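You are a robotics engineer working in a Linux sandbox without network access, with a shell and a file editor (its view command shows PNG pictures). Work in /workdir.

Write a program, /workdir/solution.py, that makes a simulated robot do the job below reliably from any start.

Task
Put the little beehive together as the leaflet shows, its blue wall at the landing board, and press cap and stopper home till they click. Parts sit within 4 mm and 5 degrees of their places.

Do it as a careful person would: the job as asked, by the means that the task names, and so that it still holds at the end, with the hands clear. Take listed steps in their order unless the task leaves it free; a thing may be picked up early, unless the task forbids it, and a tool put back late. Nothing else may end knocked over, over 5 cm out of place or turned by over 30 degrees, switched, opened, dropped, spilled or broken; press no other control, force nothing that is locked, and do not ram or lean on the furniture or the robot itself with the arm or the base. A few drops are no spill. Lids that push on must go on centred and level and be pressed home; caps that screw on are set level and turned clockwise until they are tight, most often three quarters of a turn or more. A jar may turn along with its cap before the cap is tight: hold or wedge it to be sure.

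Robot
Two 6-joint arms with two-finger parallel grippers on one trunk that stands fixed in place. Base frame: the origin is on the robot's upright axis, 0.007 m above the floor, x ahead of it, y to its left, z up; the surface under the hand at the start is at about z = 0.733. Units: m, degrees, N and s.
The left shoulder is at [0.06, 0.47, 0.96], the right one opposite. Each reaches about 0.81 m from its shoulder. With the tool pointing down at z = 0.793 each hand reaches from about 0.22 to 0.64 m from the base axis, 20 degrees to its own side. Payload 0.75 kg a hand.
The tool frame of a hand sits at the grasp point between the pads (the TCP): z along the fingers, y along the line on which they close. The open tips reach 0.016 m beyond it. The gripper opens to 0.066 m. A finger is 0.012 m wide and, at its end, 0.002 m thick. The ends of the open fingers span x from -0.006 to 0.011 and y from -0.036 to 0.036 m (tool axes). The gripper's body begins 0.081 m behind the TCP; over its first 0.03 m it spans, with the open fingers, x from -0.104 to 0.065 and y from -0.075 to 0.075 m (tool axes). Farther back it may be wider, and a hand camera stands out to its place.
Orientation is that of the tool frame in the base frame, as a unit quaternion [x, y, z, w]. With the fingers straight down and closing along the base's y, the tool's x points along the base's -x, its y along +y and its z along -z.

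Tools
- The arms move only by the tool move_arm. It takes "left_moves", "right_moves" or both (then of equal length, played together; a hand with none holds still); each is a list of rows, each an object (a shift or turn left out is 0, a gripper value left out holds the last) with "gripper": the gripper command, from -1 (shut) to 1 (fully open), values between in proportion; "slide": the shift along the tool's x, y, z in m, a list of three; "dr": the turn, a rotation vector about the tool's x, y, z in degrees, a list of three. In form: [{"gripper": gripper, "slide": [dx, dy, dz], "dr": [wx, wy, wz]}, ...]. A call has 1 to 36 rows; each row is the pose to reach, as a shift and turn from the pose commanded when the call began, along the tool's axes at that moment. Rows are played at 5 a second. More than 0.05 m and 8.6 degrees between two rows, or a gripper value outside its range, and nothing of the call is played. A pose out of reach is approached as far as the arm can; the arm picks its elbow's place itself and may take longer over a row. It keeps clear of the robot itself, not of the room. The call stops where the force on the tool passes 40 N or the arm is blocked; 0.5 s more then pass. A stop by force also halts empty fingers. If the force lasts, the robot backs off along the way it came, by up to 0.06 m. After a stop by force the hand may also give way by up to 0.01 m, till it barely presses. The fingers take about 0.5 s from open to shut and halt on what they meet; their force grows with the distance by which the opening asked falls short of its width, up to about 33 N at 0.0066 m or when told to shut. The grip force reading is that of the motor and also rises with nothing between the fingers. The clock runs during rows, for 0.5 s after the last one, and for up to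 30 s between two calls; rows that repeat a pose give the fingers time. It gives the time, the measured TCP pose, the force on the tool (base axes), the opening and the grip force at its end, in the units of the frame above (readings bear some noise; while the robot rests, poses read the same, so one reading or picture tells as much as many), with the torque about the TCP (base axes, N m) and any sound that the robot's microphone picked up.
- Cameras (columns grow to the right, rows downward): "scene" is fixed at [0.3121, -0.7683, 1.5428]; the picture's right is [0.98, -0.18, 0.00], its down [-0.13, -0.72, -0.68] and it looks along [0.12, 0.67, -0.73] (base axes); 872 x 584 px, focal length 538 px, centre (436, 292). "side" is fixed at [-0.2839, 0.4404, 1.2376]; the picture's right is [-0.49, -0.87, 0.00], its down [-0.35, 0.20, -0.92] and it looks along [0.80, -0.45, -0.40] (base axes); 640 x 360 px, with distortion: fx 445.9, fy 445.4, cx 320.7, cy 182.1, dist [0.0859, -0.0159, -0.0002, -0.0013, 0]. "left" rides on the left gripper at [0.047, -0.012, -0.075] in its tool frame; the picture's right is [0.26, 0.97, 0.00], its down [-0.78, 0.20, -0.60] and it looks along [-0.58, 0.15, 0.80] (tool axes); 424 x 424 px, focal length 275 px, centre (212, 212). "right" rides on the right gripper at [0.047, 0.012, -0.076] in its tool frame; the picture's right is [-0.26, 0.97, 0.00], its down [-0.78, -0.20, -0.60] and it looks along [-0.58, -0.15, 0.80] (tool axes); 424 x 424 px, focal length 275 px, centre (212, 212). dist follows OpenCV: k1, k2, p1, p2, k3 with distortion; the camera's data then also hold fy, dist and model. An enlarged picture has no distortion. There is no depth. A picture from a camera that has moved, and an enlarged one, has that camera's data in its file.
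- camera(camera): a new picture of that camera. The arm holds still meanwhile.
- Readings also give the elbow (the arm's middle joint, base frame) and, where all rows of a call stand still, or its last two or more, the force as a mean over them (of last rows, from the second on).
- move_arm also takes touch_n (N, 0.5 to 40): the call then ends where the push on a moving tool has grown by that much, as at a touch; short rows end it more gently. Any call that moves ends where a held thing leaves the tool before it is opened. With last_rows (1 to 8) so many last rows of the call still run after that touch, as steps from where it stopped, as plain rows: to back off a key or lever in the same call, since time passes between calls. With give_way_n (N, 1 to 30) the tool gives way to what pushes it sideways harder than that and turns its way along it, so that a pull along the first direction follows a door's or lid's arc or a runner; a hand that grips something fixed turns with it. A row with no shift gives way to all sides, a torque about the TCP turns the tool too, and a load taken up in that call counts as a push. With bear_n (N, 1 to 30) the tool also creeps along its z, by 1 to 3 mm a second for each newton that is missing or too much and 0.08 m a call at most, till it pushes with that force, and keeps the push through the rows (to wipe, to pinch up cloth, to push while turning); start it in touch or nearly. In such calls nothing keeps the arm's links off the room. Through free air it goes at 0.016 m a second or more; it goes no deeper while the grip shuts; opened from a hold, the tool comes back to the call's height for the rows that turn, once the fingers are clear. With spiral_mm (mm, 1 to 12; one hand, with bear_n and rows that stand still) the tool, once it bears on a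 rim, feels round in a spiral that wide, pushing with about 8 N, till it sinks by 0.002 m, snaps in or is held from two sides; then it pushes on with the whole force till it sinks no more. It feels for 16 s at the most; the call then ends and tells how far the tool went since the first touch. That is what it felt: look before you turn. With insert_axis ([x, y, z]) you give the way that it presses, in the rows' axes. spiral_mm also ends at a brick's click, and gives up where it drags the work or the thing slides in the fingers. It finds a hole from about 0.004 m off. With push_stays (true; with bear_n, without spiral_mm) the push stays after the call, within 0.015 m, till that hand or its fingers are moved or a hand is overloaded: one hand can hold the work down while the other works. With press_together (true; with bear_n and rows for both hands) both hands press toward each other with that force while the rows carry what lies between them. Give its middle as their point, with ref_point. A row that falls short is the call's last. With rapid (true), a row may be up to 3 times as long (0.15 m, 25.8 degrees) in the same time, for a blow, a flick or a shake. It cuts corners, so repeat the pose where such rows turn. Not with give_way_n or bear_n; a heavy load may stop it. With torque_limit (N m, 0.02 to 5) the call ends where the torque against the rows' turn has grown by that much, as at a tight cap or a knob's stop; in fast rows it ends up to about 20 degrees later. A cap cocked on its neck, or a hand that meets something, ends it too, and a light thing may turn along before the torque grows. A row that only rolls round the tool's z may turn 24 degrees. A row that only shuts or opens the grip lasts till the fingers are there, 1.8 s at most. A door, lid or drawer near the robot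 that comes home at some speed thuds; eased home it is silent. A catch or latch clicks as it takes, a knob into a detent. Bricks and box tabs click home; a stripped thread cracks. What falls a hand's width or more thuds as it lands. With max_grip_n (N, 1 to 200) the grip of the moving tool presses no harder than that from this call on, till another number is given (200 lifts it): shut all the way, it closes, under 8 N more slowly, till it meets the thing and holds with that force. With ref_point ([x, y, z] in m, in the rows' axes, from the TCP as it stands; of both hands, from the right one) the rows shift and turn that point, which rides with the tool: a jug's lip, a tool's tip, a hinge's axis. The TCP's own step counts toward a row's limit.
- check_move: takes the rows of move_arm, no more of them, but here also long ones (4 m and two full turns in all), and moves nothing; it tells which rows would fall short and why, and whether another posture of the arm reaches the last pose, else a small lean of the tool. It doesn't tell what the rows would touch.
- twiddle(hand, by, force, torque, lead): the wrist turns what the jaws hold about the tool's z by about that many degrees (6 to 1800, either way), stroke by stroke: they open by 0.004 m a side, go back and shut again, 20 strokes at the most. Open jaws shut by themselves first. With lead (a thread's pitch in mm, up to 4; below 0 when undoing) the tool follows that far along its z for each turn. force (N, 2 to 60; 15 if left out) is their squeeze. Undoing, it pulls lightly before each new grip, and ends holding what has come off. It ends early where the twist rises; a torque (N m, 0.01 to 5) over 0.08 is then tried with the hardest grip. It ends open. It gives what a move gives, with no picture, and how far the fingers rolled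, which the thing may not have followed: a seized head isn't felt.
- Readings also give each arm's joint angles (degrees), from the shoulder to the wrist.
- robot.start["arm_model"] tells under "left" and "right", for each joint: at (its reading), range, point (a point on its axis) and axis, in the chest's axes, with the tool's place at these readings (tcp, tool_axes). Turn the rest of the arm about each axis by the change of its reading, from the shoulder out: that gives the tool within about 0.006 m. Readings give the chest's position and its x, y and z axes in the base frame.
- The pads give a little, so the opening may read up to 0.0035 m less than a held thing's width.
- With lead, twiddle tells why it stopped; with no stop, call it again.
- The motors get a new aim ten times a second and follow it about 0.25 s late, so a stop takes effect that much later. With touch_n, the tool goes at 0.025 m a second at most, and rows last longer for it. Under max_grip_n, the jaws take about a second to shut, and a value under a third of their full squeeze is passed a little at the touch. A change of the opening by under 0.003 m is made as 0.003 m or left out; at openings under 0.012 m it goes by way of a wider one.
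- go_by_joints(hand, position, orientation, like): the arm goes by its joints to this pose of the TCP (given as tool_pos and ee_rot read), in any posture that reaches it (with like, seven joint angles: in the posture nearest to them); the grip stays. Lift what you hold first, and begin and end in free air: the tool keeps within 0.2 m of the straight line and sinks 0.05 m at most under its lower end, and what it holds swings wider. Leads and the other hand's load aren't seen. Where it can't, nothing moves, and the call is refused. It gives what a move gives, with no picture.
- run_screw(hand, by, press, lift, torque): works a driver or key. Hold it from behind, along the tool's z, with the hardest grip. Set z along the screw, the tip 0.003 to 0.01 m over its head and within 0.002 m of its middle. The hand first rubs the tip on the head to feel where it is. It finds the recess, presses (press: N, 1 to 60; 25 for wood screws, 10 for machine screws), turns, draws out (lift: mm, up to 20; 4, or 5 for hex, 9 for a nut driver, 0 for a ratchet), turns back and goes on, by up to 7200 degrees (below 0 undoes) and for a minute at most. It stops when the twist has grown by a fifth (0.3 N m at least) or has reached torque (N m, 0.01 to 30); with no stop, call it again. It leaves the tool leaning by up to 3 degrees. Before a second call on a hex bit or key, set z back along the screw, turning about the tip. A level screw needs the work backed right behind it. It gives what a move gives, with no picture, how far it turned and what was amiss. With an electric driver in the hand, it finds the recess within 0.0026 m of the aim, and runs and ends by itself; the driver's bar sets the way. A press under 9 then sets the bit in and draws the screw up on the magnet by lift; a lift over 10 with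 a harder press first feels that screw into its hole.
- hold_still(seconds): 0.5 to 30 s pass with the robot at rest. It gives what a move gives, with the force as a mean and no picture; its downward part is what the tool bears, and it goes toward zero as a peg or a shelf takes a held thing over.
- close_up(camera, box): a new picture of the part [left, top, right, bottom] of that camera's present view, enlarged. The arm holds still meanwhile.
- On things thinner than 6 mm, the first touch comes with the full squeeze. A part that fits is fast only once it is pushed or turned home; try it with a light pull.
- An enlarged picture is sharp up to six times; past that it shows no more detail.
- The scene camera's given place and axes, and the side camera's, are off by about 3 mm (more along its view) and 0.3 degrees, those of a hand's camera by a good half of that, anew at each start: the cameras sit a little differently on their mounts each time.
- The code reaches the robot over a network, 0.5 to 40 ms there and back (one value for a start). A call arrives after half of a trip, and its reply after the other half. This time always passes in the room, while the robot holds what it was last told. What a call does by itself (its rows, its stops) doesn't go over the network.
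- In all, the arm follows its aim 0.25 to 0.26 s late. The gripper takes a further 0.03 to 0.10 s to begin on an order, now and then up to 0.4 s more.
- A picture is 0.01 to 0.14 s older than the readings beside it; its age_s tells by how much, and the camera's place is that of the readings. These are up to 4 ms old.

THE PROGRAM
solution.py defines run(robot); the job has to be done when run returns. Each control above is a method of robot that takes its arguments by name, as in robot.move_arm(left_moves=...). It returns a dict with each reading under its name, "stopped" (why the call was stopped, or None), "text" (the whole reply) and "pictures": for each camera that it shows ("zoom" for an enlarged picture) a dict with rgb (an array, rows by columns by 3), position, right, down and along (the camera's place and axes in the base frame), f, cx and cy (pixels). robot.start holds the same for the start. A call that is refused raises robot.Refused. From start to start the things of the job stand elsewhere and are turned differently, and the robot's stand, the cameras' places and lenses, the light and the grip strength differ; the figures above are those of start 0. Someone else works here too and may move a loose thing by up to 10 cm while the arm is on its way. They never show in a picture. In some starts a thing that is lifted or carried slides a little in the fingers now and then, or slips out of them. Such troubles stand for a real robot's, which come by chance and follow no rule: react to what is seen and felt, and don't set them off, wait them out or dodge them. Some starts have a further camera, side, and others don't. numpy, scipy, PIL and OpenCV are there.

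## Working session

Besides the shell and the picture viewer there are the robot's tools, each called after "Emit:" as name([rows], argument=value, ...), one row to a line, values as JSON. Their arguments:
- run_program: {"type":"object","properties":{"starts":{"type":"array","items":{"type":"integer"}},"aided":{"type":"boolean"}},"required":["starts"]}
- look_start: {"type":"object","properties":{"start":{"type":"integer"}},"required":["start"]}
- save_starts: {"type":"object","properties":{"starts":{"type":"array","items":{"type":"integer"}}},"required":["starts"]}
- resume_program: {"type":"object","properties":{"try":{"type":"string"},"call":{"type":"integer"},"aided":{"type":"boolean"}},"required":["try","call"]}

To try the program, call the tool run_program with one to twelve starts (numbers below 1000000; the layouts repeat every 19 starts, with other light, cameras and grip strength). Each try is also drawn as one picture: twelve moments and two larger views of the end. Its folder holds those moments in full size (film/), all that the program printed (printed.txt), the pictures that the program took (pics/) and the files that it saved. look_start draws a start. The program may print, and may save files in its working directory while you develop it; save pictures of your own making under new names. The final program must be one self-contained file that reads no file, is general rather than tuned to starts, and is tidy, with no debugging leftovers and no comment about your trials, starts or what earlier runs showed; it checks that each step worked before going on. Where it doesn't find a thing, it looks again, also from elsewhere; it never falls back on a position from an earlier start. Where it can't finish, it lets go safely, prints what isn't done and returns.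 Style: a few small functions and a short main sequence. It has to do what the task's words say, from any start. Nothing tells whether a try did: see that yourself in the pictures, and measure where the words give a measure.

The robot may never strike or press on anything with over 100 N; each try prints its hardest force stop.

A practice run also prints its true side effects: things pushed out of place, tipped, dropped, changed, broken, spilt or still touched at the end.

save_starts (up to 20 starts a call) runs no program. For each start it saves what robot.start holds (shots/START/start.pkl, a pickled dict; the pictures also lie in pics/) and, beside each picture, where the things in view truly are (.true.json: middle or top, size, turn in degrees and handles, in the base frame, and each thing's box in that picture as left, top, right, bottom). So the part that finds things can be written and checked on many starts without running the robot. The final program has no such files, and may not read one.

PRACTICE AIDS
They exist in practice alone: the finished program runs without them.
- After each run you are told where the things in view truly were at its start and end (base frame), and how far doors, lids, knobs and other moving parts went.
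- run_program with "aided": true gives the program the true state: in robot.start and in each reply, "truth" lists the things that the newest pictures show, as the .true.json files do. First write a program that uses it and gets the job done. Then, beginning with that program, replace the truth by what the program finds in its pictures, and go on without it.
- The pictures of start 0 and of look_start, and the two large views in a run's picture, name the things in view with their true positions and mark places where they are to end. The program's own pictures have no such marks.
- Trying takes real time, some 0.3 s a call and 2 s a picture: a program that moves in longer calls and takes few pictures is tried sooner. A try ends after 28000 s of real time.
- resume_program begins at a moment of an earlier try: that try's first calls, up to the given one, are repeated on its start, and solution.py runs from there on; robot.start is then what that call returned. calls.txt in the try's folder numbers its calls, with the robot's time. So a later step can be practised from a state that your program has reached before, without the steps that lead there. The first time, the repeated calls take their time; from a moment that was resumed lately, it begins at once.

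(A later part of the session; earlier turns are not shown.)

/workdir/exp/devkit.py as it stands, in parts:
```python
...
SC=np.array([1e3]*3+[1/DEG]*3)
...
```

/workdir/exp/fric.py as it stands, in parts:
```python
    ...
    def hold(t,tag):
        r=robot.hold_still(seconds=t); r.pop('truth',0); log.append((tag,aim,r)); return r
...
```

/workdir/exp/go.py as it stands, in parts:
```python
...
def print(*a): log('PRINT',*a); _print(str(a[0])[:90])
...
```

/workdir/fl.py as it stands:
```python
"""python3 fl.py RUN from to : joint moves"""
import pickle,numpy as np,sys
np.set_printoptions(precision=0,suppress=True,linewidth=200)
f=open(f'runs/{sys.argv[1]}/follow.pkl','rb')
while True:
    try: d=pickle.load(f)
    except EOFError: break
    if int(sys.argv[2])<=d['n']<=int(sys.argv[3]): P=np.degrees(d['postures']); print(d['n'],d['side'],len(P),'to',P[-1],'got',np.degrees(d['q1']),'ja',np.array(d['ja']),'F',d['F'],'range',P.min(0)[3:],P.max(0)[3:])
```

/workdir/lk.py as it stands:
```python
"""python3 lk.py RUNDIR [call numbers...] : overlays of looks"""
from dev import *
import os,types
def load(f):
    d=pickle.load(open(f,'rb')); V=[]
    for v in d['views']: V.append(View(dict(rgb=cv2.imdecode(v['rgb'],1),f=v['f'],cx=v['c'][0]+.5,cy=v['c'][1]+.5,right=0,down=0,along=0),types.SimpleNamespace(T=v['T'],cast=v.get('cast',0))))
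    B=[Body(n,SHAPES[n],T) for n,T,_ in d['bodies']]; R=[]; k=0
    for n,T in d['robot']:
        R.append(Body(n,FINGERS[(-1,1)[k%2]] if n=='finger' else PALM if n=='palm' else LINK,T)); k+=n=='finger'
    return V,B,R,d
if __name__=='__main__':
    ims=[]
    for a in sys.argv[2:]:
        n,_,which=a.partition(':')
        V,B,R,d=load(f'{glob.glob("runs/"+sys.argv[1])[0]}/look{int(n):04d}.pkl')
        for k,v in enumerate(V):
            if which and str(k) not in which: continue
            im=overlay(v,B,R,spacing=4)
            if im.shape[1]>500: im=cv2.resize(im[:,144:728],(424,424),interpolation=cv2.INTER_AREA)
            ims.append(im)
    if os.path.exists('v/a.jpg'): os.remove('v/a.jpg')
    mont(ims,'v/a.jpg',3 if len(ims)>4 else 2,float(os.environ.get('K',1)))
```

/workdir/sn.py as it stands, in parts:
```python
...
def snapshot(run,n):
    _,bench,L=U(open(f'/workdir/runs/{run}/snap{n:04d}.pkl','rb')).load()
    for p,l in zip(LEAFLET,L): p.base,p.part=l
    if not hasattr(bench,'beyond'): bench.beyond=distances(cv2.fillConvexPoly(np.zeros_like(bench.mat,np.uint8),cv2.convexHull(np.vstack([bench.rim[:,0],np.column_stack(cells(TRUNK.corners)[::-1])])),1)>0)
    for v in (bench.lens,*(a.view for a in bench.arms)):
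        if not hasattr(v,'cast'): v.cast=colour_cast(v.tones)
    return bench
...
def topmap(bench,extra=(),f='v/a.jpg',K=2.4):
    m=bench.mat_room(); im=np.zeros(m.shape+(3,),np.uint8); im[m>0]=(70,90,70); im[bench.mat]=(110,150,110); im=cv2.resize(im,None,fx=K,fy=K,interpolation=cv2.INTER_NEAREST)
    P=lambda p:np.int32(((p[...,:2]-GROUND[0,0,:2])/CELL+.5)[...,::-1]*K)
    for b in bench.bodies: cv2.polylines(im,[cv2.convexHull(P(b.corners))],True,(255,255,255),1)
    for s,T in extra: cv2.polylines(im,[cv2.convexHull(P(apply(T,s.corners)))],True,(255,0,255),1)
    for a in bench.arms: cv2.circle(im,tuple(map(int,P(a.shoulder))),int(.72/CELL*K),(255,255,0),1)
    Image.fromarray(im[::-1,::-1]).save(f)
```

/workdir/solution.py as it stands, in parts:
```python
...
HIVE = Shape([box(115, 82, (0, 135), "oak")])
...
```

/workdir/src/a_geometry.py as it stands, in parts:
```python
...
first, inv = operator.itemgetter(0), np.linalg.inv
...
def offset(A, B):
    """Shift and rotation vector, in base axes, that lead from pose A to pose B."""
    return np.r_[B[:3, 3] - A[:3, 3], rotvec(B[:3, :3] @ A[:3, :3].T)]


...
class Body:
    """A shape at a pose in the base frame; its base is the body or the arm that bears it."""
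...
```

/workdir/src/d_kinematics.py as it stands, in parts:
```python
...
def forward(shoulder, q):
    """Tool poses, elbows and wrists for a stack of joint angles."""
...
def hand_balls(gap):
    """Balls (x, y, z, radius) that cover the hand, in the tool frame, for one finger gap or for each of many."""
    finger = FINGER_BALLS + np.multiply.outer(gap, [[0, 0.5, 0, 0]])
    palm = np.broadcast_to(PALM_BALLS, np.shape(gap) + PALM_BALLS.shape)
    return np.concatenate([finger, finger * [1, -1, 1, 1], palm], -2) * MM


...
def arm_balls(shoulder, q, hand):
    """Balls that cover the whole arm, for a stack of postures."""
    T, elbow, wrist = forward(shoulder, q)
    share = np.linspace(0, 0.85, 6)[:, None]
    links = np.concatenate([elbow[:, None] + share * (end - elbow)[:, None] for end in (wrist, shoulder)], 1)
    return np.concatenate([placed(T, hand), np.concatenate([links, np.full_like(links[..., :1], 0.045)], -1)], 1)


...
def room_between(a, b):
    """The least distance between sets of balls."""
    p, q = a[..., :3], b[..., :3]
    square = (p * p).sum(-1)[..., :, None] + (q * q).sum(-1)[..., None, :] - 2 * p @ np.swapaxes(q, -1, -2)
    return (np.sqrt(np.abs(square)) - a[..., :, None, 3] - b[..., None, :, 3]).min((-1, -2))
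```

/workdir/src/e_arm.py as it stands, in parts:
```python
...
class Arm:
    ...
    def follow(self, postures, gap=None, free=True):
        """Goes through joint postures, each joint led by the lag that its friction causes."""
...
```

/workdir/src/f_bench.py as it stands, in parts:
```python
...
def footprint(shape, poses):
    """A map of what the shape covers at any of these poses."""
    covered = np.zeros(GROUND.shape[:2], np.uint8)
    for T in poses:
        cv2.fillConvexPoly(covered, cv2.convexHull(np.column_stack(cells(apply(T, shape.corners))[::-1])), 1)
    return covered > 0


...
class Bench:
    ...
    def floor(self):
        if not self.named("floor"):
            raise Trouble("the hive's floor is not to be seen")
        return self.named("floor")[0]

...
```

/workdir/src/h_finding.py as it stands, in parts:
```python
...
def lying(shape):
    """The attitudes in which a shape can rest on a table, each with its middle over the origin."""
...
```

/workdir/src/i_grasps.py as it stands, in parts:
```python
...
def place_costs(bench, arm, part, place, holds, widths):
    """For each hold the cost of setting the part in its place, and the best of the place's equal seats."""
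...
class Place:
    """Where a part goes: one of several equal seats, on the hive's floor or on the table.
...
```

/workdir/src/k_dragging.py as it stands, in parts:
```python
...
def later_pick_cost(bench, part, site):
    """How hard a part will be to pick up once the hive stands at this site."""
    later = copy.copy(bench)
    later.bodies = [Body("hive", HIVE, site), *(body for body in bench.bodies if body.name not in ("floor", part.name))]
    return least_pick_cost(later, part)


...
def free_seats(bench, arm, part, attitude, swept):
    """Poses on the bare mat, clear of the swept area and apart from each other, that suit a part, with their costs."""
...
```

```bash
cd /workdir && export OMP_NUM_THREADS=1 OPENBLAS_NUM_THREADS=1 && python3 lk.py 042_start144 144:13 154 ; cat > /tmp/e.py <<'E'
from sn import *
b=snapshot('042_start144',166); topmap(b,f='v/b.jpg',K=1.6)
arm=b.arms[1]; part=arm.held
np.set_printoptions(precision=2)
print(arm.hold,arm.gap)
sw=footprint(HIVE,[b.floor.T])
for att in [max(lying(part.shape), key=lambda T: T[2, :3] @ part.T[2, :3])]:
    print(att)
    for cost,seat in free_seats(b,arm,part,att,sw):
        pl=Place(part.name,[seat],entry=10)
        print('%.1f'%cost,seat[:3,3]*1e3,place_costs(b,arm,part,pl,arm.hold[None],np.array([arm.gap]))[0],'%.1f'%later_pick_cost(b,Body(part.name,part.shape,seat),b.floor.T))
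E
PYTHONPATH=$PYTHONPATH:/workdir python3 /tmp/e.py | head -20
```

```text
[[-0.   -1.    0.01  0.02]
 [-0.59 -0.   -0.81  0.01]
 [ 0.81 -0.01 -0.59  0.02]
 [ 0.    0.    0.    1.  ]] 12.9
[[1. 0. 0. 0.]
 [0. 1. 0. 0.]
 [0. 0. 1. 0.]
 [0. 0. 0. 1.]]
1.3 [ 544.   -664.    736.52] [inf] 0.0
1.3 [ 496.   -680.    736.52] [inf] 0.0
1.3 [ 528.   -696.    736.52] [inf] 0.0
1.3 [ 576.   -632.    736.52] [inf] 0.0
1.4 [ 544.   -664.    736.52] [inf] 0.0
1.4 [ 592.   -600.    736.52] [inf] 0.0
1.4 [ 560.   -712.    736.52] [inf] 0.0
1.4 [ 624.   -584.    736.52] [inf] 0.0
1.4 [ 608.   -616.    736.52] [inf] 0.0
1.5 [ 512.   -712.    736.52] [inf] 0.0
1.5 [ 560.   -664.    736.52] [inf] 0.0
1.5 [ 496.   -728.    736.52] [inf] 0.1
```

View /workdir/v/a.jpg

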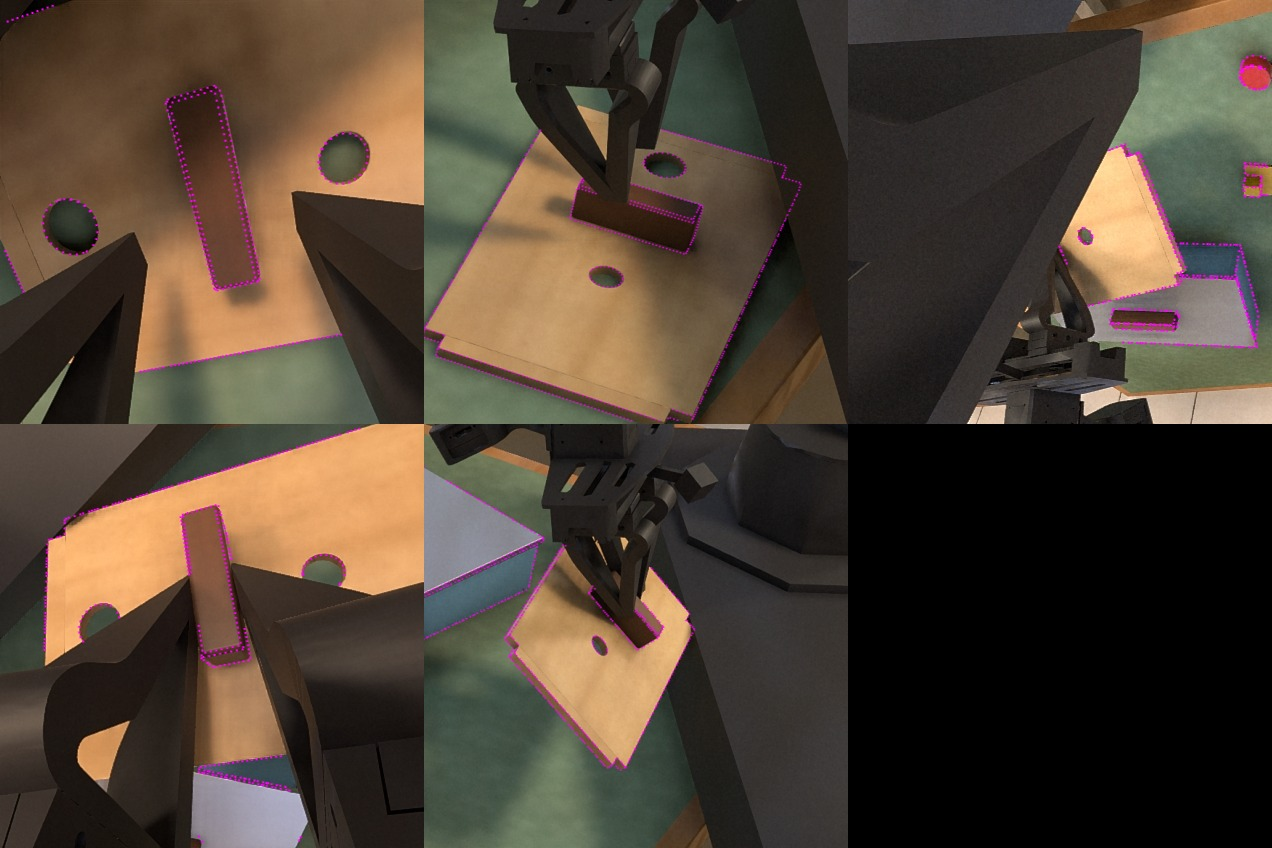

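View /workdir/v/b.jpg

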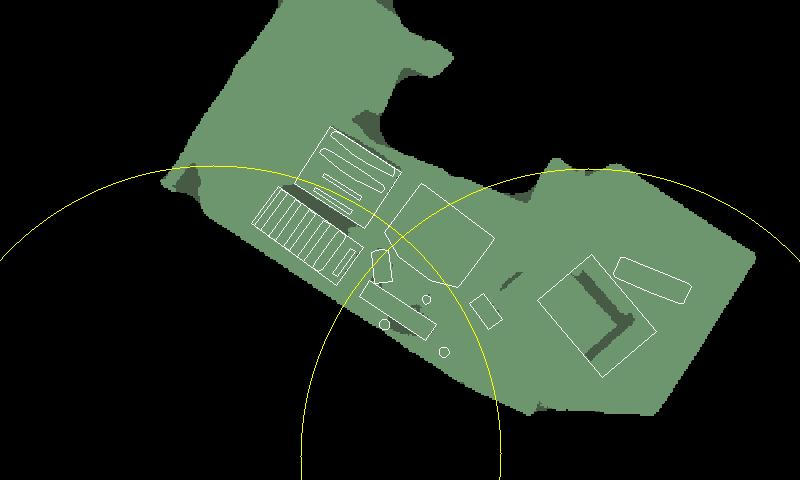

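```bash
cd /workdir && export OMP_NUM_THREADS=1 OPENBLAS_NUM_THREADS=1 && cat > /tmp/e.py <<'E'
from sn import *
import lk
for n in (144,151,154):
    V,B,R,d=lk.load(f'runs/042_start144/look{n:04d}.pkl'); p=B[d['part']]; c=p.corners; print(n,c[c[:,0].argmin()]*1e3,c[:,2].min(),c[:,2].max())
E
PYTHONPATH=$PYTHONPATH:/workdir python3 /tmp/e.py; python3 fl.py 042_start144 144 148; W=190 ./lq 042_start145 380 1000 | head -120
```

```text
144 [ 160.6 -324.   736.1] 0.7360752703779914 0.7587752703779914
151 [ 167.5 -326.7  843.7] 0.8391194900018178 0.8801143194124911
154 [ 179.1 -332.   823.2] 0.8195722598716235 0.8951634442652456
145 right 3 to [ 33.  17. 135.  25.  40.  44.] got [ 33.  17. 135.  25.  40.  44.] ja [ 33.  17.   0. 135.  25.  40.  44.] F [3. 1. 3.] range [24. 40. 44.] [25. 42. 45.]
147 right 21 to [ 33.  -2. 129.  19.  64.  54.] got [ 33.  -2. 129.  18.  64.  55.] ja [ 33.  -2.   0. 129.  18.  64.  55.] F [ 1. -0. -6.] range [19. 41. 45.] [25. 64. 54.]
[388 472] move_arm ['stopped in row 1 (left hand): the force on the tool passed its limit at 40 N (the readings are from after the stop); the commanded pose is now the measured one']
[388 472] PRINT stopped in row 1 (left hand): the force on the tool passed its limit at 40 N (the readings are from after the stop); the commanded pose is now the measured one
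[388 472] RECOVER
[397 487] look feeder 0.19/554 moved [ 0.9 -1. 0. 0. 0. -0. ] 1 views all 0.18
[398 487] look stopper 0.07/90 moved [-0.9 -0.1 -0. 0. 0. -0.6] 1 views all 0.24
[514 964] SNAP FILL 3 end wall
[519 967] PINCH right end wall lean 0
[533 976] PRINT the fingers do not get round the end wall
[533 976] RECOVER
[668 1507] SNAP FILL 3 end wall
[673 1510] PINCH left end wall lean 0
[697 1534] PINCH right end wall lean 0
[713 1554] SET_IN right end wall
[732 1575] mouth [-0.5 -0.3 96. -0. 0.2 0. ] -8.8 [0. 0.]
[746 1588] SEATED end wall [ 0. -0.2 -0. ] [0. 0. 0.] False
[746 1588] SNAP FILL 4 yellow slide
[749 1591] PINCH right yellow slide lean 0
[767 1609] PINCH left yellow slide lean 0
[782 1627] PINCH right yellow slide lean 0
[799 1644] SET_IN right yellow slide
[817 1661] mouth [ 0.3 -1.1 39.4 -0.1 -1.6 0. ] -8.4 [0. 0.]
[831 1672] SEATED yellow slide [-0. -0.3 -0.3] [ 0.1 -0.5 0.1] False
[831 1672] SNAP FILL 5 green slide
[833 1676] PINCH right green slide lean 0
[854 1696] PINCH left green slide lean 0
[868 1709] move_arm ['right hand out of reach, approached as far as the arm can: row 13 (row 13: the arm would meet the other arm; short by 0.019 m and 5.0 degrees)']
[871 1718] PINCH right green slide lean 0
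[888 1733] PRINT the fingers do not get round the green slide
[888 1733] RECOVER
[909 1756] look frame 0.14/189 moved [-0.1 0.6 0.5 4.3 15.8 -1.4] 2 views all 0.31
[910 1756] look stopper 0.03/87 moved [ 1.9 -0.2 0. -0.2 -0.3 -1.2] 1 views all 0.22
[991 2233] SNAP FILL 5 green slide
[993 2237] PINCH right green slide lean 0
```

```bash
cd /workdir && export OMP_NUM_THREADS=1 OPENBLAS_NUM_THREADS=1 && awk '{n=substr($1,2)+0} n>=368&&n<=388||n>=519&&n<=533||n>=864&&n<=892' runs/042_start145/log.txt | grep -v "move_arm \[\]" | sed 's/  */ /g; s/ cpu.*//' | cut -c1-200; python3 fl.py 042_start145 380 390;  python3 fl.py 042_start145 528 533; python3 fl.py 042_start145 866 888;
```

```text
[370 451] look end wall 0.38/343 moved [-0.1 0.1 0. 0. 0. -0. ] 3 views all 0.33
[370 451] SEATED end wall [-0.1 -0.2 0.1] [0. 0.1 0. ] False
[370 451] SNAP FILL 3 end wall call 370 clock 302.1
[372 453] look end wall 0.47/276 moved [-0.1 0.1 0.4 -0. 0.1 -0.2] 2 views all 0.36
[373 455] PINCH left end wall lean 0 at [-42. 0. 24.] z [ 0.7 0. -0.7] y [ 0. -1. 0.] 10.0 q [-26.3 33.7 118.2 -99.5 31.8 -41.2]
[380 465] look end wall 0.43/592 moved [ 0.5 0.3 -0.4 0. -0. 0. ] 5 views all 0.38
[385 469] look end wall 0.42/448 moved [ 0.5 -0.2 1.1 1.3 0.4 -0.4] 4 views all 0.36
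[388 472] move_arm ['stopped in row 1 (left hand): the force on the tool passed its limit at 40 N (the readings are from after the stop); the commanded pose is now the measured one']
[388 472] PRINT stopped in row 1 (left hand): the force on the tool passed its limit at 40 N (the readings are from after the stop); the commanded pose is now the measured one
[388 472] RECOVER
[519 967] look end wall 0.43/674 moved [ 0.1 -0.9 0.4 -0.3 0. -0.1] 5 views all 0.38
[519 967] PINCH right end wall lean 0 at [20. 0. 90.] z [-0.5 0. -0.9] y [ 0. -1. -0.] 10.0 q [ 50.9 59.7 39.5 23.5 58.1 -67.5]
[524 971] look end wall 0.50/509 moved [-0.6 -0.4 0.1 -0.1 -0. -0.1] right [ 1.2 0.1 0.4 0.1 -0.3 -0.1] 4 views all 0.40
[529 974] look end wall 0.50/526 moved [ 0.2 0.2 -0. -0. -0. -0. ] 4 views all 0.41
[529 974] settle right 0 calls miss 0.51 [-0.3 3. -2.1 -0. -0.3 0.2]
[533 976] settle right 3 calls miss 4.16 [ 1.6 -0.4 6. 0.2 -0.2 0.1]
[533 976] PRINT the fingers do not get round the end wall
[533 976] RECOVER
[864 1704] settle left 0 calls miss 0.61 [ 0.9 -0.2 0.3 -0.2 0.1 0.2]
[865 1704] SEIZE left gap 1.8
[868 1709] move_arm ['right hand out of reach, approached as far as the arm can: row 13 (row 13: the arm would meet the other arm; short by 0.019 m and 5.0 degrees)']
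[871 1718] PINCH right green slide lean 0 at [-0. -2.5 74. ] z [-0. -0.3 -1. ] y [-1. 0. 0.] 44.0 q [ 79.2 51.7 73.4 -92.5 95.8 13. ]
[875 1723] look green slide 0.47/415 moved [-0.2 0.3 -0.3 -0.3 0. 0.1] left [-0.1 0.3 -0.5 0.1 0.1 0. ] 3 views all 0.37
[880 1727] look green slide 0.42/414 moved [ 0.2 -0. -0.1 -0. -0.1 -0.1] right [-0.3 0.5 0.6 0.2 -0.1 0.1] 4 views all 0.33
[881 1728] look frame rack 0.25/534 moved [-0. 0.5 0. 0. 0. -0. ] 1 views all 0.25
[884 1730] settle right 3 calls miss 0.95 [ 4.6 -1.4 3.1 0.9 -0.5 -0.4]
[888 1733] settle right 3 calls miss 7.48 [ 5.4 -2.7 -9.6 -1.3 0.1 -0.6]
[888 1733] PRINT the fingers do not get round the green slide
[888 1733] RECOVER
381 left 3 to [ -23.   30.  121. -100.   31.  -43.] got [ -21.   28.  120. -101.   32.  -45.] ja [ 21.  28.   0. 120. 101.  31.  44.] F [ 6.  4. 22.] range [-100.   31.  -46.] [-98.  32. -43.]
386 left 1 to [-24.  30. 120. -97.  30. -46.] got [-21.  29. 119. -98.  30. -47.] ja [ 21.  29.   0. 119.  98.  30.  47.] F [11.  4. 28.] range [-97.  30. -46.] [-97.  30. -46.]
387 left 1 to [-24.  29. 121. -96.  30. -47.] got [-22.  29. 119. -97.  29. -48.] ja [ 22.  29.   0. 119.  97.  30.  48.] F [18.  3. 32.] range [-96.  30. -47.] [-96.  30. -47.]
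390 left 4 to [-18.  23. 123. -91.  31. -52.] got [-22.  24. 124. -91.  31. -52.] ja [ 22.  24.   0. 124.  91.  31.  51.] F [11. -5. 11.] range [-95.  30. -52.] [-91.  31. -49.]
530 right 3 to [ 51.  60.  39.  25.  57. -66.] got [ 50.  60.  39.  25.  57. -66.] ja [ 50.  60.   0.  38.  25.  57. -66.] F [-10. -12.   1.] range [ 25.  56. -67.] [ 25.  57. -66.]
531 right 1 to [ 51.  60.  39.  25.  57. -66.] got [ 51.  60.  38.  25.  58. -66.] ja [ 51.  60.   0.  38.  25.  57. -66.] F [-1. -2.  1.] range [ 25.  57. -66.] [ 25.  57. -66.]
532 right 1 to [ 51.  59.  40.  25.  56. -66.] got [ 51.  60.  39.  25.  56. -66.] ja [ 51.  60.   0.  39.  25.  56. -66.] F [ 9. 12. -2.] range [ 25.  56. -66.] [ 25.  56. -66.]
533 right 1 to [ 51.  59.  40.  25.  56. -65.] got [ 51.  60.  40.  25.  56. -66.] ja [ 51.  60.   0.  40.  25.  56. -66.] F [12. 14. -3.] range [ 25.  56. -65.] [ 25.  56. -65.]
867 right 4 to [ 35.  30.  69.  42.  98. -23.] got [ 35.  30.  69.  43.  98. -23.] ja [ 35.  30.   0.  69.  43.  98. -23.] F [-9. -4. -1.] range [ 42.  94. -24.] [ 43.  98. -23.]
868 right 18 to [ 66. -13. 103.   1.  70.   2.] got [54.  3. 81. 14. 88. -3.] ja [54.  3.  0. 80. 14. 89. -3.] F [12. 12.  2.] range [  1.  70. -22.] [ 43. 109.   2.]
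869 right 8 to [ 66. -13. 103.   1.  70.   2.] got [ 59. -13. 102.   9.  72.  -9.] ja [ 59. -12.   0. 102.   9.  72.  -9.] F [3. 5. 2.] range [ 1. 70. -3.] [15. 99.  2.]
871 left 45 to [-47.  36.  54. -19.  72. -46.] got [-47.  37.  53. -19.  72. -46.] ja [47. 37.  0. 53. 19. 72. 46.] F [ 12. -12.   2.] range [-61.  51. -46.] [41. 81. 39.]
872 right 22 to [ 84.  53.  71. -88.  98.  14.] got [ 94.  39.  83. -89.  71.  10.] ja [ 94.  39.   0.  83. -89.  72.  10.] F [ 1. -9.  2.] range [-88.  72.  -8.] [ 8. 98. 14.]
876 right 10 to [ 81.  52.  73. -90.  96.  14.] got [ 86.  50.  77. -95.  94.  16.] ja [ 86.  50.   0.  77. -95.  94.  16.] F [-1. -9.  2.] range [-90.  74.  11.] [-89.  96.  14.]
882 right 1 to [ 81.  52.  74. -90.  96.  15.] got [ 83.  52.  74. -91.  97.  14.] ja [ 83.  53.   0.  74. -91.  97.  14.] F [ 0. -9.  2.] range [-90.  96.  15.] [-90.  96.  15.]
883 right 1 to [ 81.  52.  73. -90.  96.  14.] got [ 82.  52.  71. -90.  96.  14.] ja [ 82.  53.   0.  71. -90.  96.  14.] F [-1. -5.  0.] range [-90.  96.  14.] [-90.  96.  14.]
884 right 1 to [ 81.  52.  73. -90.  96.  14.] got [ 82.  53.  73. -90.  96.  14.] ja [ 82.  53.   0.  73. -90.  96.  14.] F [ 1.  8. -2.] range [-90.  96.  14.] [-90.  96.  14.]
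885 right 4 to [ 79.  52.  73. -91.  94.  15.] got [ 79.  51.  73. -92.  94.  15.] ja [ 79.  52.   0.  73. -92.  94.  14.] F [ 1.  5. -4.] range [-91.  94.  14.] [-90.  95.  15.]
886 right 1 to [ 79.  52.  73. -91.  94.  15.] got [ 80.  53.  74. -91.  95.  15.] ja [ 80.  53.   0.  74. -91.  95.  15.] F [1. 1. 2.] range [-91.  94.  15.] [-91.  94.  15.]
887 right 1 to [ 78.  51.  73. -91.  94.  14.] got [ 78.  52.  71. -92.  94.  13.] ja [ 78.  52.   0.  71. -92.  94.  12.] F [ 1.  1. -4.] range [-91.  94.  14.] [-91.  94.  14.]
888 right 1 to [ 79.  51.  74. -91.  94.  15.] got [ 80.  51.  73. -91.  94.  15.] ja [ 80.  51.   0.  73. -91.  94.  15.] F [ 2. 10. -5.] range [-91.  94.  15.] [-91.  94.  15.]
```

```bash
cd /workdir && export OMP_NUM_THREADS=1 OPENBLAS_NUM_THREADS=1 && grep -c "approached as" runs/0[234]*_start*/log.txt | grep -v ":0"; grep -h "approached as" runs/0[234]*_start*/log.txt | cut -c1-220 | head -12; cat > /tmp/e.py <<'E'
from sn import *
import lk
D=[]
with open('runs/042_start145/follow.pkl','rb') as f:
    try:
        while 1: D.append(pickle.load(f))
    except EOFError: pass
g={d['n']:d for d in D}
b=snapshot('042_start145',831); arm=b.arms[1]
d=g[869]; true=forward(arm.origin,d['q1']-d['bands'][:,0]+np.sign(d['q1']-d['q0'])*d['bands'][:,1])[0]; off=true@inv(d['aim'])
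cmd=off@g[868]['aim']
print('vs read',offset(forward(arm.origin,g[868]['q1'])[0],cmd)*SC)
left=[d for d in D if d['side']=='left' and d['n']<868][-1]['q1']
LB=arm_balls(b.arms[0].origin,left[None],hand_balls(2))
for k,q in enumerate(g[868]['postures']):
    RB=arm_balls(arm.origin,q[None],hand_balls(50)); dd=np.linalg.norm(RB[0,:,None,:3]-LB[0,None,:,:3],axis=2)-RB[0,:,None,3]-LB[0,None,:,3]
    print(k+1,offset(forward(arm.origin,q)[0],cmd)*SC,room_between(RB,LB)*1e3,np.unravel_index(dd.argmin(),dd.shape),dd.shape)
E
PYTHONPATH=$PYTHONPATH:/workdir python3 /tmp/e.py; cat src/d_kinematics.py; python3 lk.py 042_start145 385
```

```text
runs/026_start100/log.txt:1
runs/034_start120/log.txt:1
runs/036_start132/log.txt:1
runs/036_start135/log.txt:1
runs/039_start121/log.txt:1
runs/042_start145/log.txt:39
[520 595] move_arm ["left hand out of reach, approached as far as the arm can: row 1 (row 1: the arm can't take that pose from this posture; short by 0.0 m and 3.0 degrees)", "left joints allow a turn about the tool's z 
[682 759] move_arm ['right hand out of reach, approached as far as the arm can: row 1 (row 1: joint 5 at its end (1 is at the shoulder); short by 0.021 m and 3.0 degrees)', 'stopped in row 1 (right hand): the held thing 
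[345 515] move_arm ['left hand out of reach, approached as far as the arm can: row 1 (row 1: joint 2 at its end (1 is at the shoulder); short by 0.011 m and 1.0 degrees)']
[773 1055] move_arm ['right hand out of reach, approached as far as the arm can: row 5 (row 5: joint 2 at its end (1 is at the shoulder); short by 0.003 m and 0.0 degrees)']
[1874 1907] move_arm ['right hand out of reach, approached as far as the arm can: row 1 (row 1: the arm is stretched; short by 0.01 m and 1.0 degrees)']
[868 1709] move_arm ['right hand out of reach, approached as far as the arm can: row 13 (row 13: the arm would meet the other arm; short by 0.019 m and 5.0 degrees)']
[1034 2281] move_arm ["right hand out of reach, approached as far as the arm can: row 20 (row 20: the arm would meet the robot's body; short by 0.003 m and 1.0 degrees)"]
[1282 3157] move_arm ["left hand out of reach, approached as far as the arm can: row 6 (row 6: the arm would meet the robot's body; short by 0.016 m and 3.0 degrees)"]
[1351 3507] move_arm ["left hand out of reach, approached as far as the arm can: row 1 (row 1: the arm would meet the robot's body; short by 0.033 m and 8.0 degrees)"]
[1352 3509] move_arm ['right hand out of reach, approached as far as the arm can: row 8 (row 8: the arm would meet the other arm; short by 0.02 m and 6.0 degrees)']
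[1361 3517] move_arm ['right hand out of reach, approached as far as the arm can: row 1 (row 1: the arm would meet the other arm; short by 0.025 m and 4.0 degrees)']
[1366 3521] move_arm ['right hand out of reach, approached as far as the arm can: row 1 (row 1: the arm would meet the other arm; short by 0.021 m and 7.0 degrees)']
vs read [-44.3 -34.4 -16.4   3.9 -12.7   6.3]
1 [-144.   -46.2   74.6   -5.4  -43.9    0.8] [52.6] (np.int64(1), np.int64(16)) (74, 74)
2 [-156.6  -39.6   60.2   -5.5  -43.9    0.7] [65.5] (np.int64(1), np.int64(16)) (74, 74)
3 [-168.3  -31.5   46.3   -5.5  -43.9    0.6] [79.3] (np.int64(1), np.int64(19)) (74, 74)
4 [-173.7  -26.8   39.6   -5.4  -43.8    0.6] [86.5] (np.int64(1), np.int64(19)) (74, 74)
5 [-165.6  -30.5   36.2   -4.3  -42.4    1. ] [77.8] (np.int64(6), np.int64(50)) (74, 74)
6 [-149.3  -36.6   29.5   -2.2  -39.3    1.7] [60.6] (np.int64(12), np.int64(50)) (74, 74)
7 [-125.1  -42.8   19.7    0.4  -34.5    2.5] [35.9] (np.int64(12), np.int64(50)) (74, 74)
8 [-101.6  -45.6   10.1    2.3  -29.3    3.2] [14.7] (np.int64(12), np.int64(50)) (74, 74)
9 [-79.2 -45.4   0.7   3.5 -24.    3.6] [-0.2] (np.int64(9), np.int64(50)) (74, 74)
10 [-58.2 -42.5  -8.7   4.1 -18.6   3.7] [-8.2] (np.int64(1), np.int64(49)) (74, 74)
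11 [-38.7 -37.4 -18.    4.  -13.1   3.7] [-6.9] (np.int64(23), np.int64(50)) (74, 74)
12 [-20.8 -30.4 -27.2   3.2  -7.6   3.3] [-17.4] (np.int64(22), np.int64(50)) (74, 74)
13 [ -4.7 -21.9 -36.4   1.8  -2.3   2.8] [-2.] (np.int64(22), np.int64(50)) (74, 74)
14 [  5.2 -15.6 -42.4   0.5   1.3   2.3] [5.3] (np.int64(0), np.int64(55)) (74, 74)
15 [  9.9 -12.3 -45.4  -0.2   3.    2. ] [8.3] (np.int64(0), np.int64(55)) (74, 74)
16 [  9.5 -13.  -33.   -0.2   3.    2.1] [4.9] (np.int64(2), np.int64(55)) (74, 74)
17 [  9.3 -13.   -8.   -0.2   3.    2.2] [-4.7] (np.int64(1), np.int64(57)) (74, 74)
18 [  9.6 -12.2   4.6  -0.2   3.    2.3] [-10.2] (np.int64(1), np.int64(57)) (74, 74)
# ---------------------------------------------------------------- kinematics

UPPER_ARM, FOREARM, HAND_LENGTH, CRANK = 0.3059, 0.3, 0.1998, 11.31 * DEG
LIMITS = np.array([[-175, -104, 11.31, -175, -105, -175], [175, 70, 178, 175, 126, 175]]) * DEG
STIFFNESS = np.array([75, 265, 230, 45, 50, 15])  # N m per radian


def about(axis, angles):
    """A stack of rotations about one axis."""
    i, j = {"y": (2, 0), "z": (0, 1)}[axis]
    R = np.broadcast_to(np.eye(3), np.shape(angles) + (3, 3)).copy()
    R[..., i, i] = R[..., j, j] = np.cos(angles)
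    R[..., j, i] = np.sin(angles)
    R[..., i, j] = -R[..., j, i]
    return R


def forward(shoulder, q):
    """Tool poses, elbows and wrists for a stack of joint angles."""
    q = np.moveaxis(np.asarray(q), -1, 0)
    waist = about("z", q[0])
    elbow = shoulder + UPPER_ARM * (waist @ about("y", q[1] + CRANK))[..., 2]
    forearm = waist @ about("y", q[1] + q[2])
    wrist = elbow + FOREARM * forearm[..., 2]
    T = np.broadcast_to(np.eye(4), q.shape[1:] + (4, 4)).copy()
    T[..., :3, :3] = forearm @ about("z", q[3]) @ about("y", q[4]) @ about("z", q[5])
    T[..., :3, 3] = wrist + HAND_LENGTH * T[..., :3, 2]
    return T, elbow, wrist


def backward(shoulder, T):
    """Joint angles, elbow up, for a stack of tool poses; an elbow at its limit means out of reach."""
    w = T[..., :3, 3] - HAND_LENGTH * T[..., :3, 2] - shoulder
    span = (w * w).sum(-1)
    bend = np.arccos(np.clip((span - UPPER_ARM ** 2 - FOREARM ** 2) / (2 * UPPER_ARM * FOREARM), -1, 1))
    q0 = np.arctan2(w[..., 1], w[..., 0])
    q1 = (np.arctan2(np.hypot(w[..., 0], w[..., 1]), w[..., 2]) - CRANK
          - np.arctan2(FOREARM * np.sin(bend), UPPER_ARM + FOREARM * np.cos(bend)))
    R = np.swapaxes(about("z", q0) @ about("y", q1 + bend + CRANK), -1, -2) @ T[..., :3, :3]
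    return np.stack([q0, q1, bend + CRANK, np.arctan2(R[..., 1, 2], R[..., 0, 2]),
                     np.arccos(np.clip(R[..., 2, 2], -1, 1)), np.arctan2(R[..., 2, 1], -R[..., 2, 0])], -1)


def jacobian(shoulder, q):
    T = forward(shoulder, np.vstack([q, q + 1e-5 * np.eye(6)]))[0]
    return np.array([offset(T[0], moved) for moved in T[1:]]).T / 1e-5


def strain(q):
    """How awkward postures are; infinite for those that the arm cannot or should not take."""
    d = q / DEG
    allowed = (((q > LIMITS[0] + 3 * DEG) & (q < LIMITS[1] - 3 * DEG)).all(-1) & (d[..., 1] > -20) & (d[..., 2] > 29)
               & (d[..., 2] < 162) & (d[..., 4] > 15) & (np.abs(d[..., 3]) < 135) & (np.abs(d[..., 0]) < 110))
    cost = ((np.maximum(55 - d[..., 2], 0) / 20) ** 2 + (np.maximum(35 - d[..., 4], 0) / 15) ** 2
            + (np.maximum(d[..., 1] - 60, 0) / 6) ** 2 + (np.maximum(d[..., 4] - 112, 0) / 8) ** 2
            + (np.maximum(np.abs(d[..., 5]) - 155, 0) / 12) ** 2 + (d[..., 3] / 200) ** 2 + (d[..., 5] / 400) ** 2)
    return np.where(allowed, cost, np.inf)


def burden(shoulder, q, weight):
    """How hard it is for the shoulder to raise the arm from these postures with a weight in the hand."""
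    T, elbow, wrist = forward(shoulder, q)
    levers = np.linalg.norm((np.stack([elbow, wrist, T[..., :3, 3]], -2) - shoulder)[..., :2], axis=-1)
    return np.interp(levers @ [10, 8, 4 + weight], (11.3, 11.8, 12.05, 13), (0, 1.5, 10, 40)) * (weight > 2)


# ---------------------------------------------------------------- the robot's own shape (millimetres)

def finger_tip(sign, half_gap, paint):
    sections = ((16.5, (-1.9, 8.0), (0, 1.3)), (-27.5, (-17.6, 16.8), (4.3, 21.1)))
    return Solid([(x, sign * (half_gap + y), z) for z, xs, ys in sections for x in xs for y in ys], paint)


def finger_root(sign, half_gap):
    sections = ((-27, (-18, 17), (4, 21.5)), (-45, (-24, 28), (5, 25)), (-72, (-20, 22), (5, 25)))
    return Solid([(x, sign * (half_gap + y), z) for z, xs, ys in sections for x in xs for y in ys], "robot")


OPEN_FINGERS = Shape([part for s in (-1, 1) for part in (finger_tip(s, 33, "black"), finger_root(s, 33))])
FINGERS = {s: Shape([finger_tip(s, 0, "robot"), finger_root(s, 0)]) for s in (-1, 1)}
PALM = Shape([box(18, 76, (-100, -73), "robot"), box((-38, 22), 40, (-225, -100), "robot"),
              box((18, 65), 22, (-95, -70), "robot"), box((-114, -38), 25, (-135, -90), "robot")])
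LINK = Shape([box(30, 30, (-30, 330), "robot")])
PINCH, LENS = np.array([3.0, 0.0, 15.0]), np.array([47.0, 0.0, -75.0])
FINGER_BALLS = np.array([(x, y, z, r) for z, r, y, xs in (
    (15, 1.5, 0.9, (-0.5, 6.5)), (10, 2, 2.4, (-2, 7)), (4, 3, 4.1, (-3.5, 2, 7.5)), (-3, 4, 6, (-5, 1.5, 8)),
    (-11, 6, 8.2, (-6, 1, 8)), (-21, 8, 11, (-8, 8)), (-33, 11, 13.5, (-10, 10)), (-47, 13, 15, (-14, 0, 16)),
    (-64, 14, 15, (-9, 9))) for x in xs])
PALM_BALLS = np.array([(0, y, -87, 24) for y in range(-63, 64, 21)] + [
    (32, 0, -86, 22), (52, -11, -82, 18), (52, 11, -82, 18), (-10, 0, -120, 42), (-8, 0, -160, 48), (0, 0, -200, 52),
    (-55, 0, -118, 24), (-82, -8, -114, 27), (-82, 8, -114, 27), (-97, -8, -108, 26), (-97, 8, -108, 26)])


def hand_balls(gap):
    """Balls (x, y, z, radius) that cover the hand, in the tool frame, for one finger gap or for each of many."""
    finger = FINGER_BALLS + np.multiply.outer(gap, [[0, 0.5, 0, 0]])
    palm = np.broadcast_to(PALM_BALLS, np.shape(gap) + PALM_BALLS.shape)
    return np.concatenate([finger, finger * [1, -1, 1, 1], palm], -2) * MM


def placed(T, balls):
    """Balls carried to each of a stack of poses."""
    centres = balls[..., :3] @ np.swapaxes(T[..., :3, :3], -1, -2) + T[..., None, :3, 3]
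    return np.concatenate([centres, np.broadcast_to(balls[..., 3:], centres.shape[:-1] + (1,))], -1)


def arm_balls(shoulder, q, hand):
    """Balls that cover the whole arm, for a stack of postures."""
    T, elbow, wrist = forward(shoulder, q)
    share = np.linspace(0, 0.85, 6)[:, None]
    links = np.concatenate([elbow[:, None] + share * (end - elbow)[:, None] for end in (wrist, shoulder)], 1)
    return np.concatenate([placed(T, hand), np.concatenate([links, np.full_like(links[..., :1], 0.045)], -1)], 1)


def room(balls, bodies, enough=0.05):
    """For each set of balls, the least distance to the bodies."""
    flat = balls.reshape(-1, 4).T.copy()
    least = np.full(flat.shape[1], enough)
    for body in bodies:
        shape = body.shape
        local = body.T[:3, :3].T @ (flat[:3] - body.middle[:, None])
        near = np.nonzero((np.abs(local) - (shape.high - shape.middle)[:, None]).max(0) < flat[3] + enough)[0]
        local, radius, best = local.take(near, 1), flat[3, near], least[near]
        for middle, half in shape.blocks if len(near) else ():
            d = np.abs(local - (middle - shape.middle)[:, None]) - half[:, None]
            best = np.minimum(best, np.sqrt((np.maximum(d, 0) ** 2).sum(0)) + np.minimum(d.max(0), 0) - radius)
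        least[near] = best
    return least.reshape(balls.shape[:-1]).min(-1)


def room_between(a, b):
    """The least distance between sets of balls."""
    p, q = a[..., :3], b[..., :3]
    square = (p * p).sum(-1)[..., :, None] + (q * q).sum(-1)[..., None, :] - 2 * p @ np.swapaxes(q, -1, -2)
    return (np.sqrt(np.abs(square)) - a[..., :, None, 3] - b[..., None, :, 3]).min((-1, -2))
```

```bash
cd /workdir && export OMP_NUM_THREADS=1 OPENBLAS_NUM_THREADS=1 && cat > /tmp/e.py <<'E'
from sn import *
D=[]
with open('runs/042_start145/follow.pkl','rb') as f:
    try:
        while 1: D.append(pickle.load(f))
    except EOFError: pass
g={d['n']:d for d in D}
b=snapshot('042_start145',831); arm=b.arms[1]; B=g[867]['bands']
for n in (869,872,876,885):
    d=g[n]; true=forward(arm.origin,d['q1']-B[:,0]+np.sign(d['q1']-d['q0'])*B[:,1])[0]; off=true@inv(d['aim'])
    cmd=off@g[868]['aim']
    print('vs read',offset(forward(arm.origin,g[868]['q1'])[0],cmd)*SC, 'vs rows',*[offset(forward(arm.origin,g[868]['postures'][k])[0],cmd)*SC for k in (12,)])
E
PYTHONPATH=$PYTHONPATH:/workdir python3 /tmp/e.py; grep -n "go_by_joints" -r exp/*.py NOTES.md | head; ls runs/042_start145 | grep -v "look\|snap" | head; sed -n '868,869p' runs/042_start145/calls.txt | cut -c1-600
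```

```text
vs read [-16.1  -5.    9.5   1.1  -0.5   2.9] vs rows [ 23.6   7.5 -10.5  -1.2   9.9  -0.6]
vs read [-13.   -0.8   7.9  -0.1  -0.4   2.4] vs rows [ 26.6  11.8 -12.1  -2.3  10.   -1.2]
vs read [-12.3  -1.1   9.1   0.1  -0.4   2.4] vs rows [ 27.4  11.4 -10.8  -2.1  10.   -1.2]
vs read [-13.    0.3   8.1  -0.3  -0.1   2.3] vs rows [ 26.7  12.8 -11.9  -2.5  10.2  -1.3]
calls.txt
film
film.png
follow.pkl
log.txt
pics
printed.txt
solution.py
868 1297.3 s move_arm
869 1300.1 s move_arm
```

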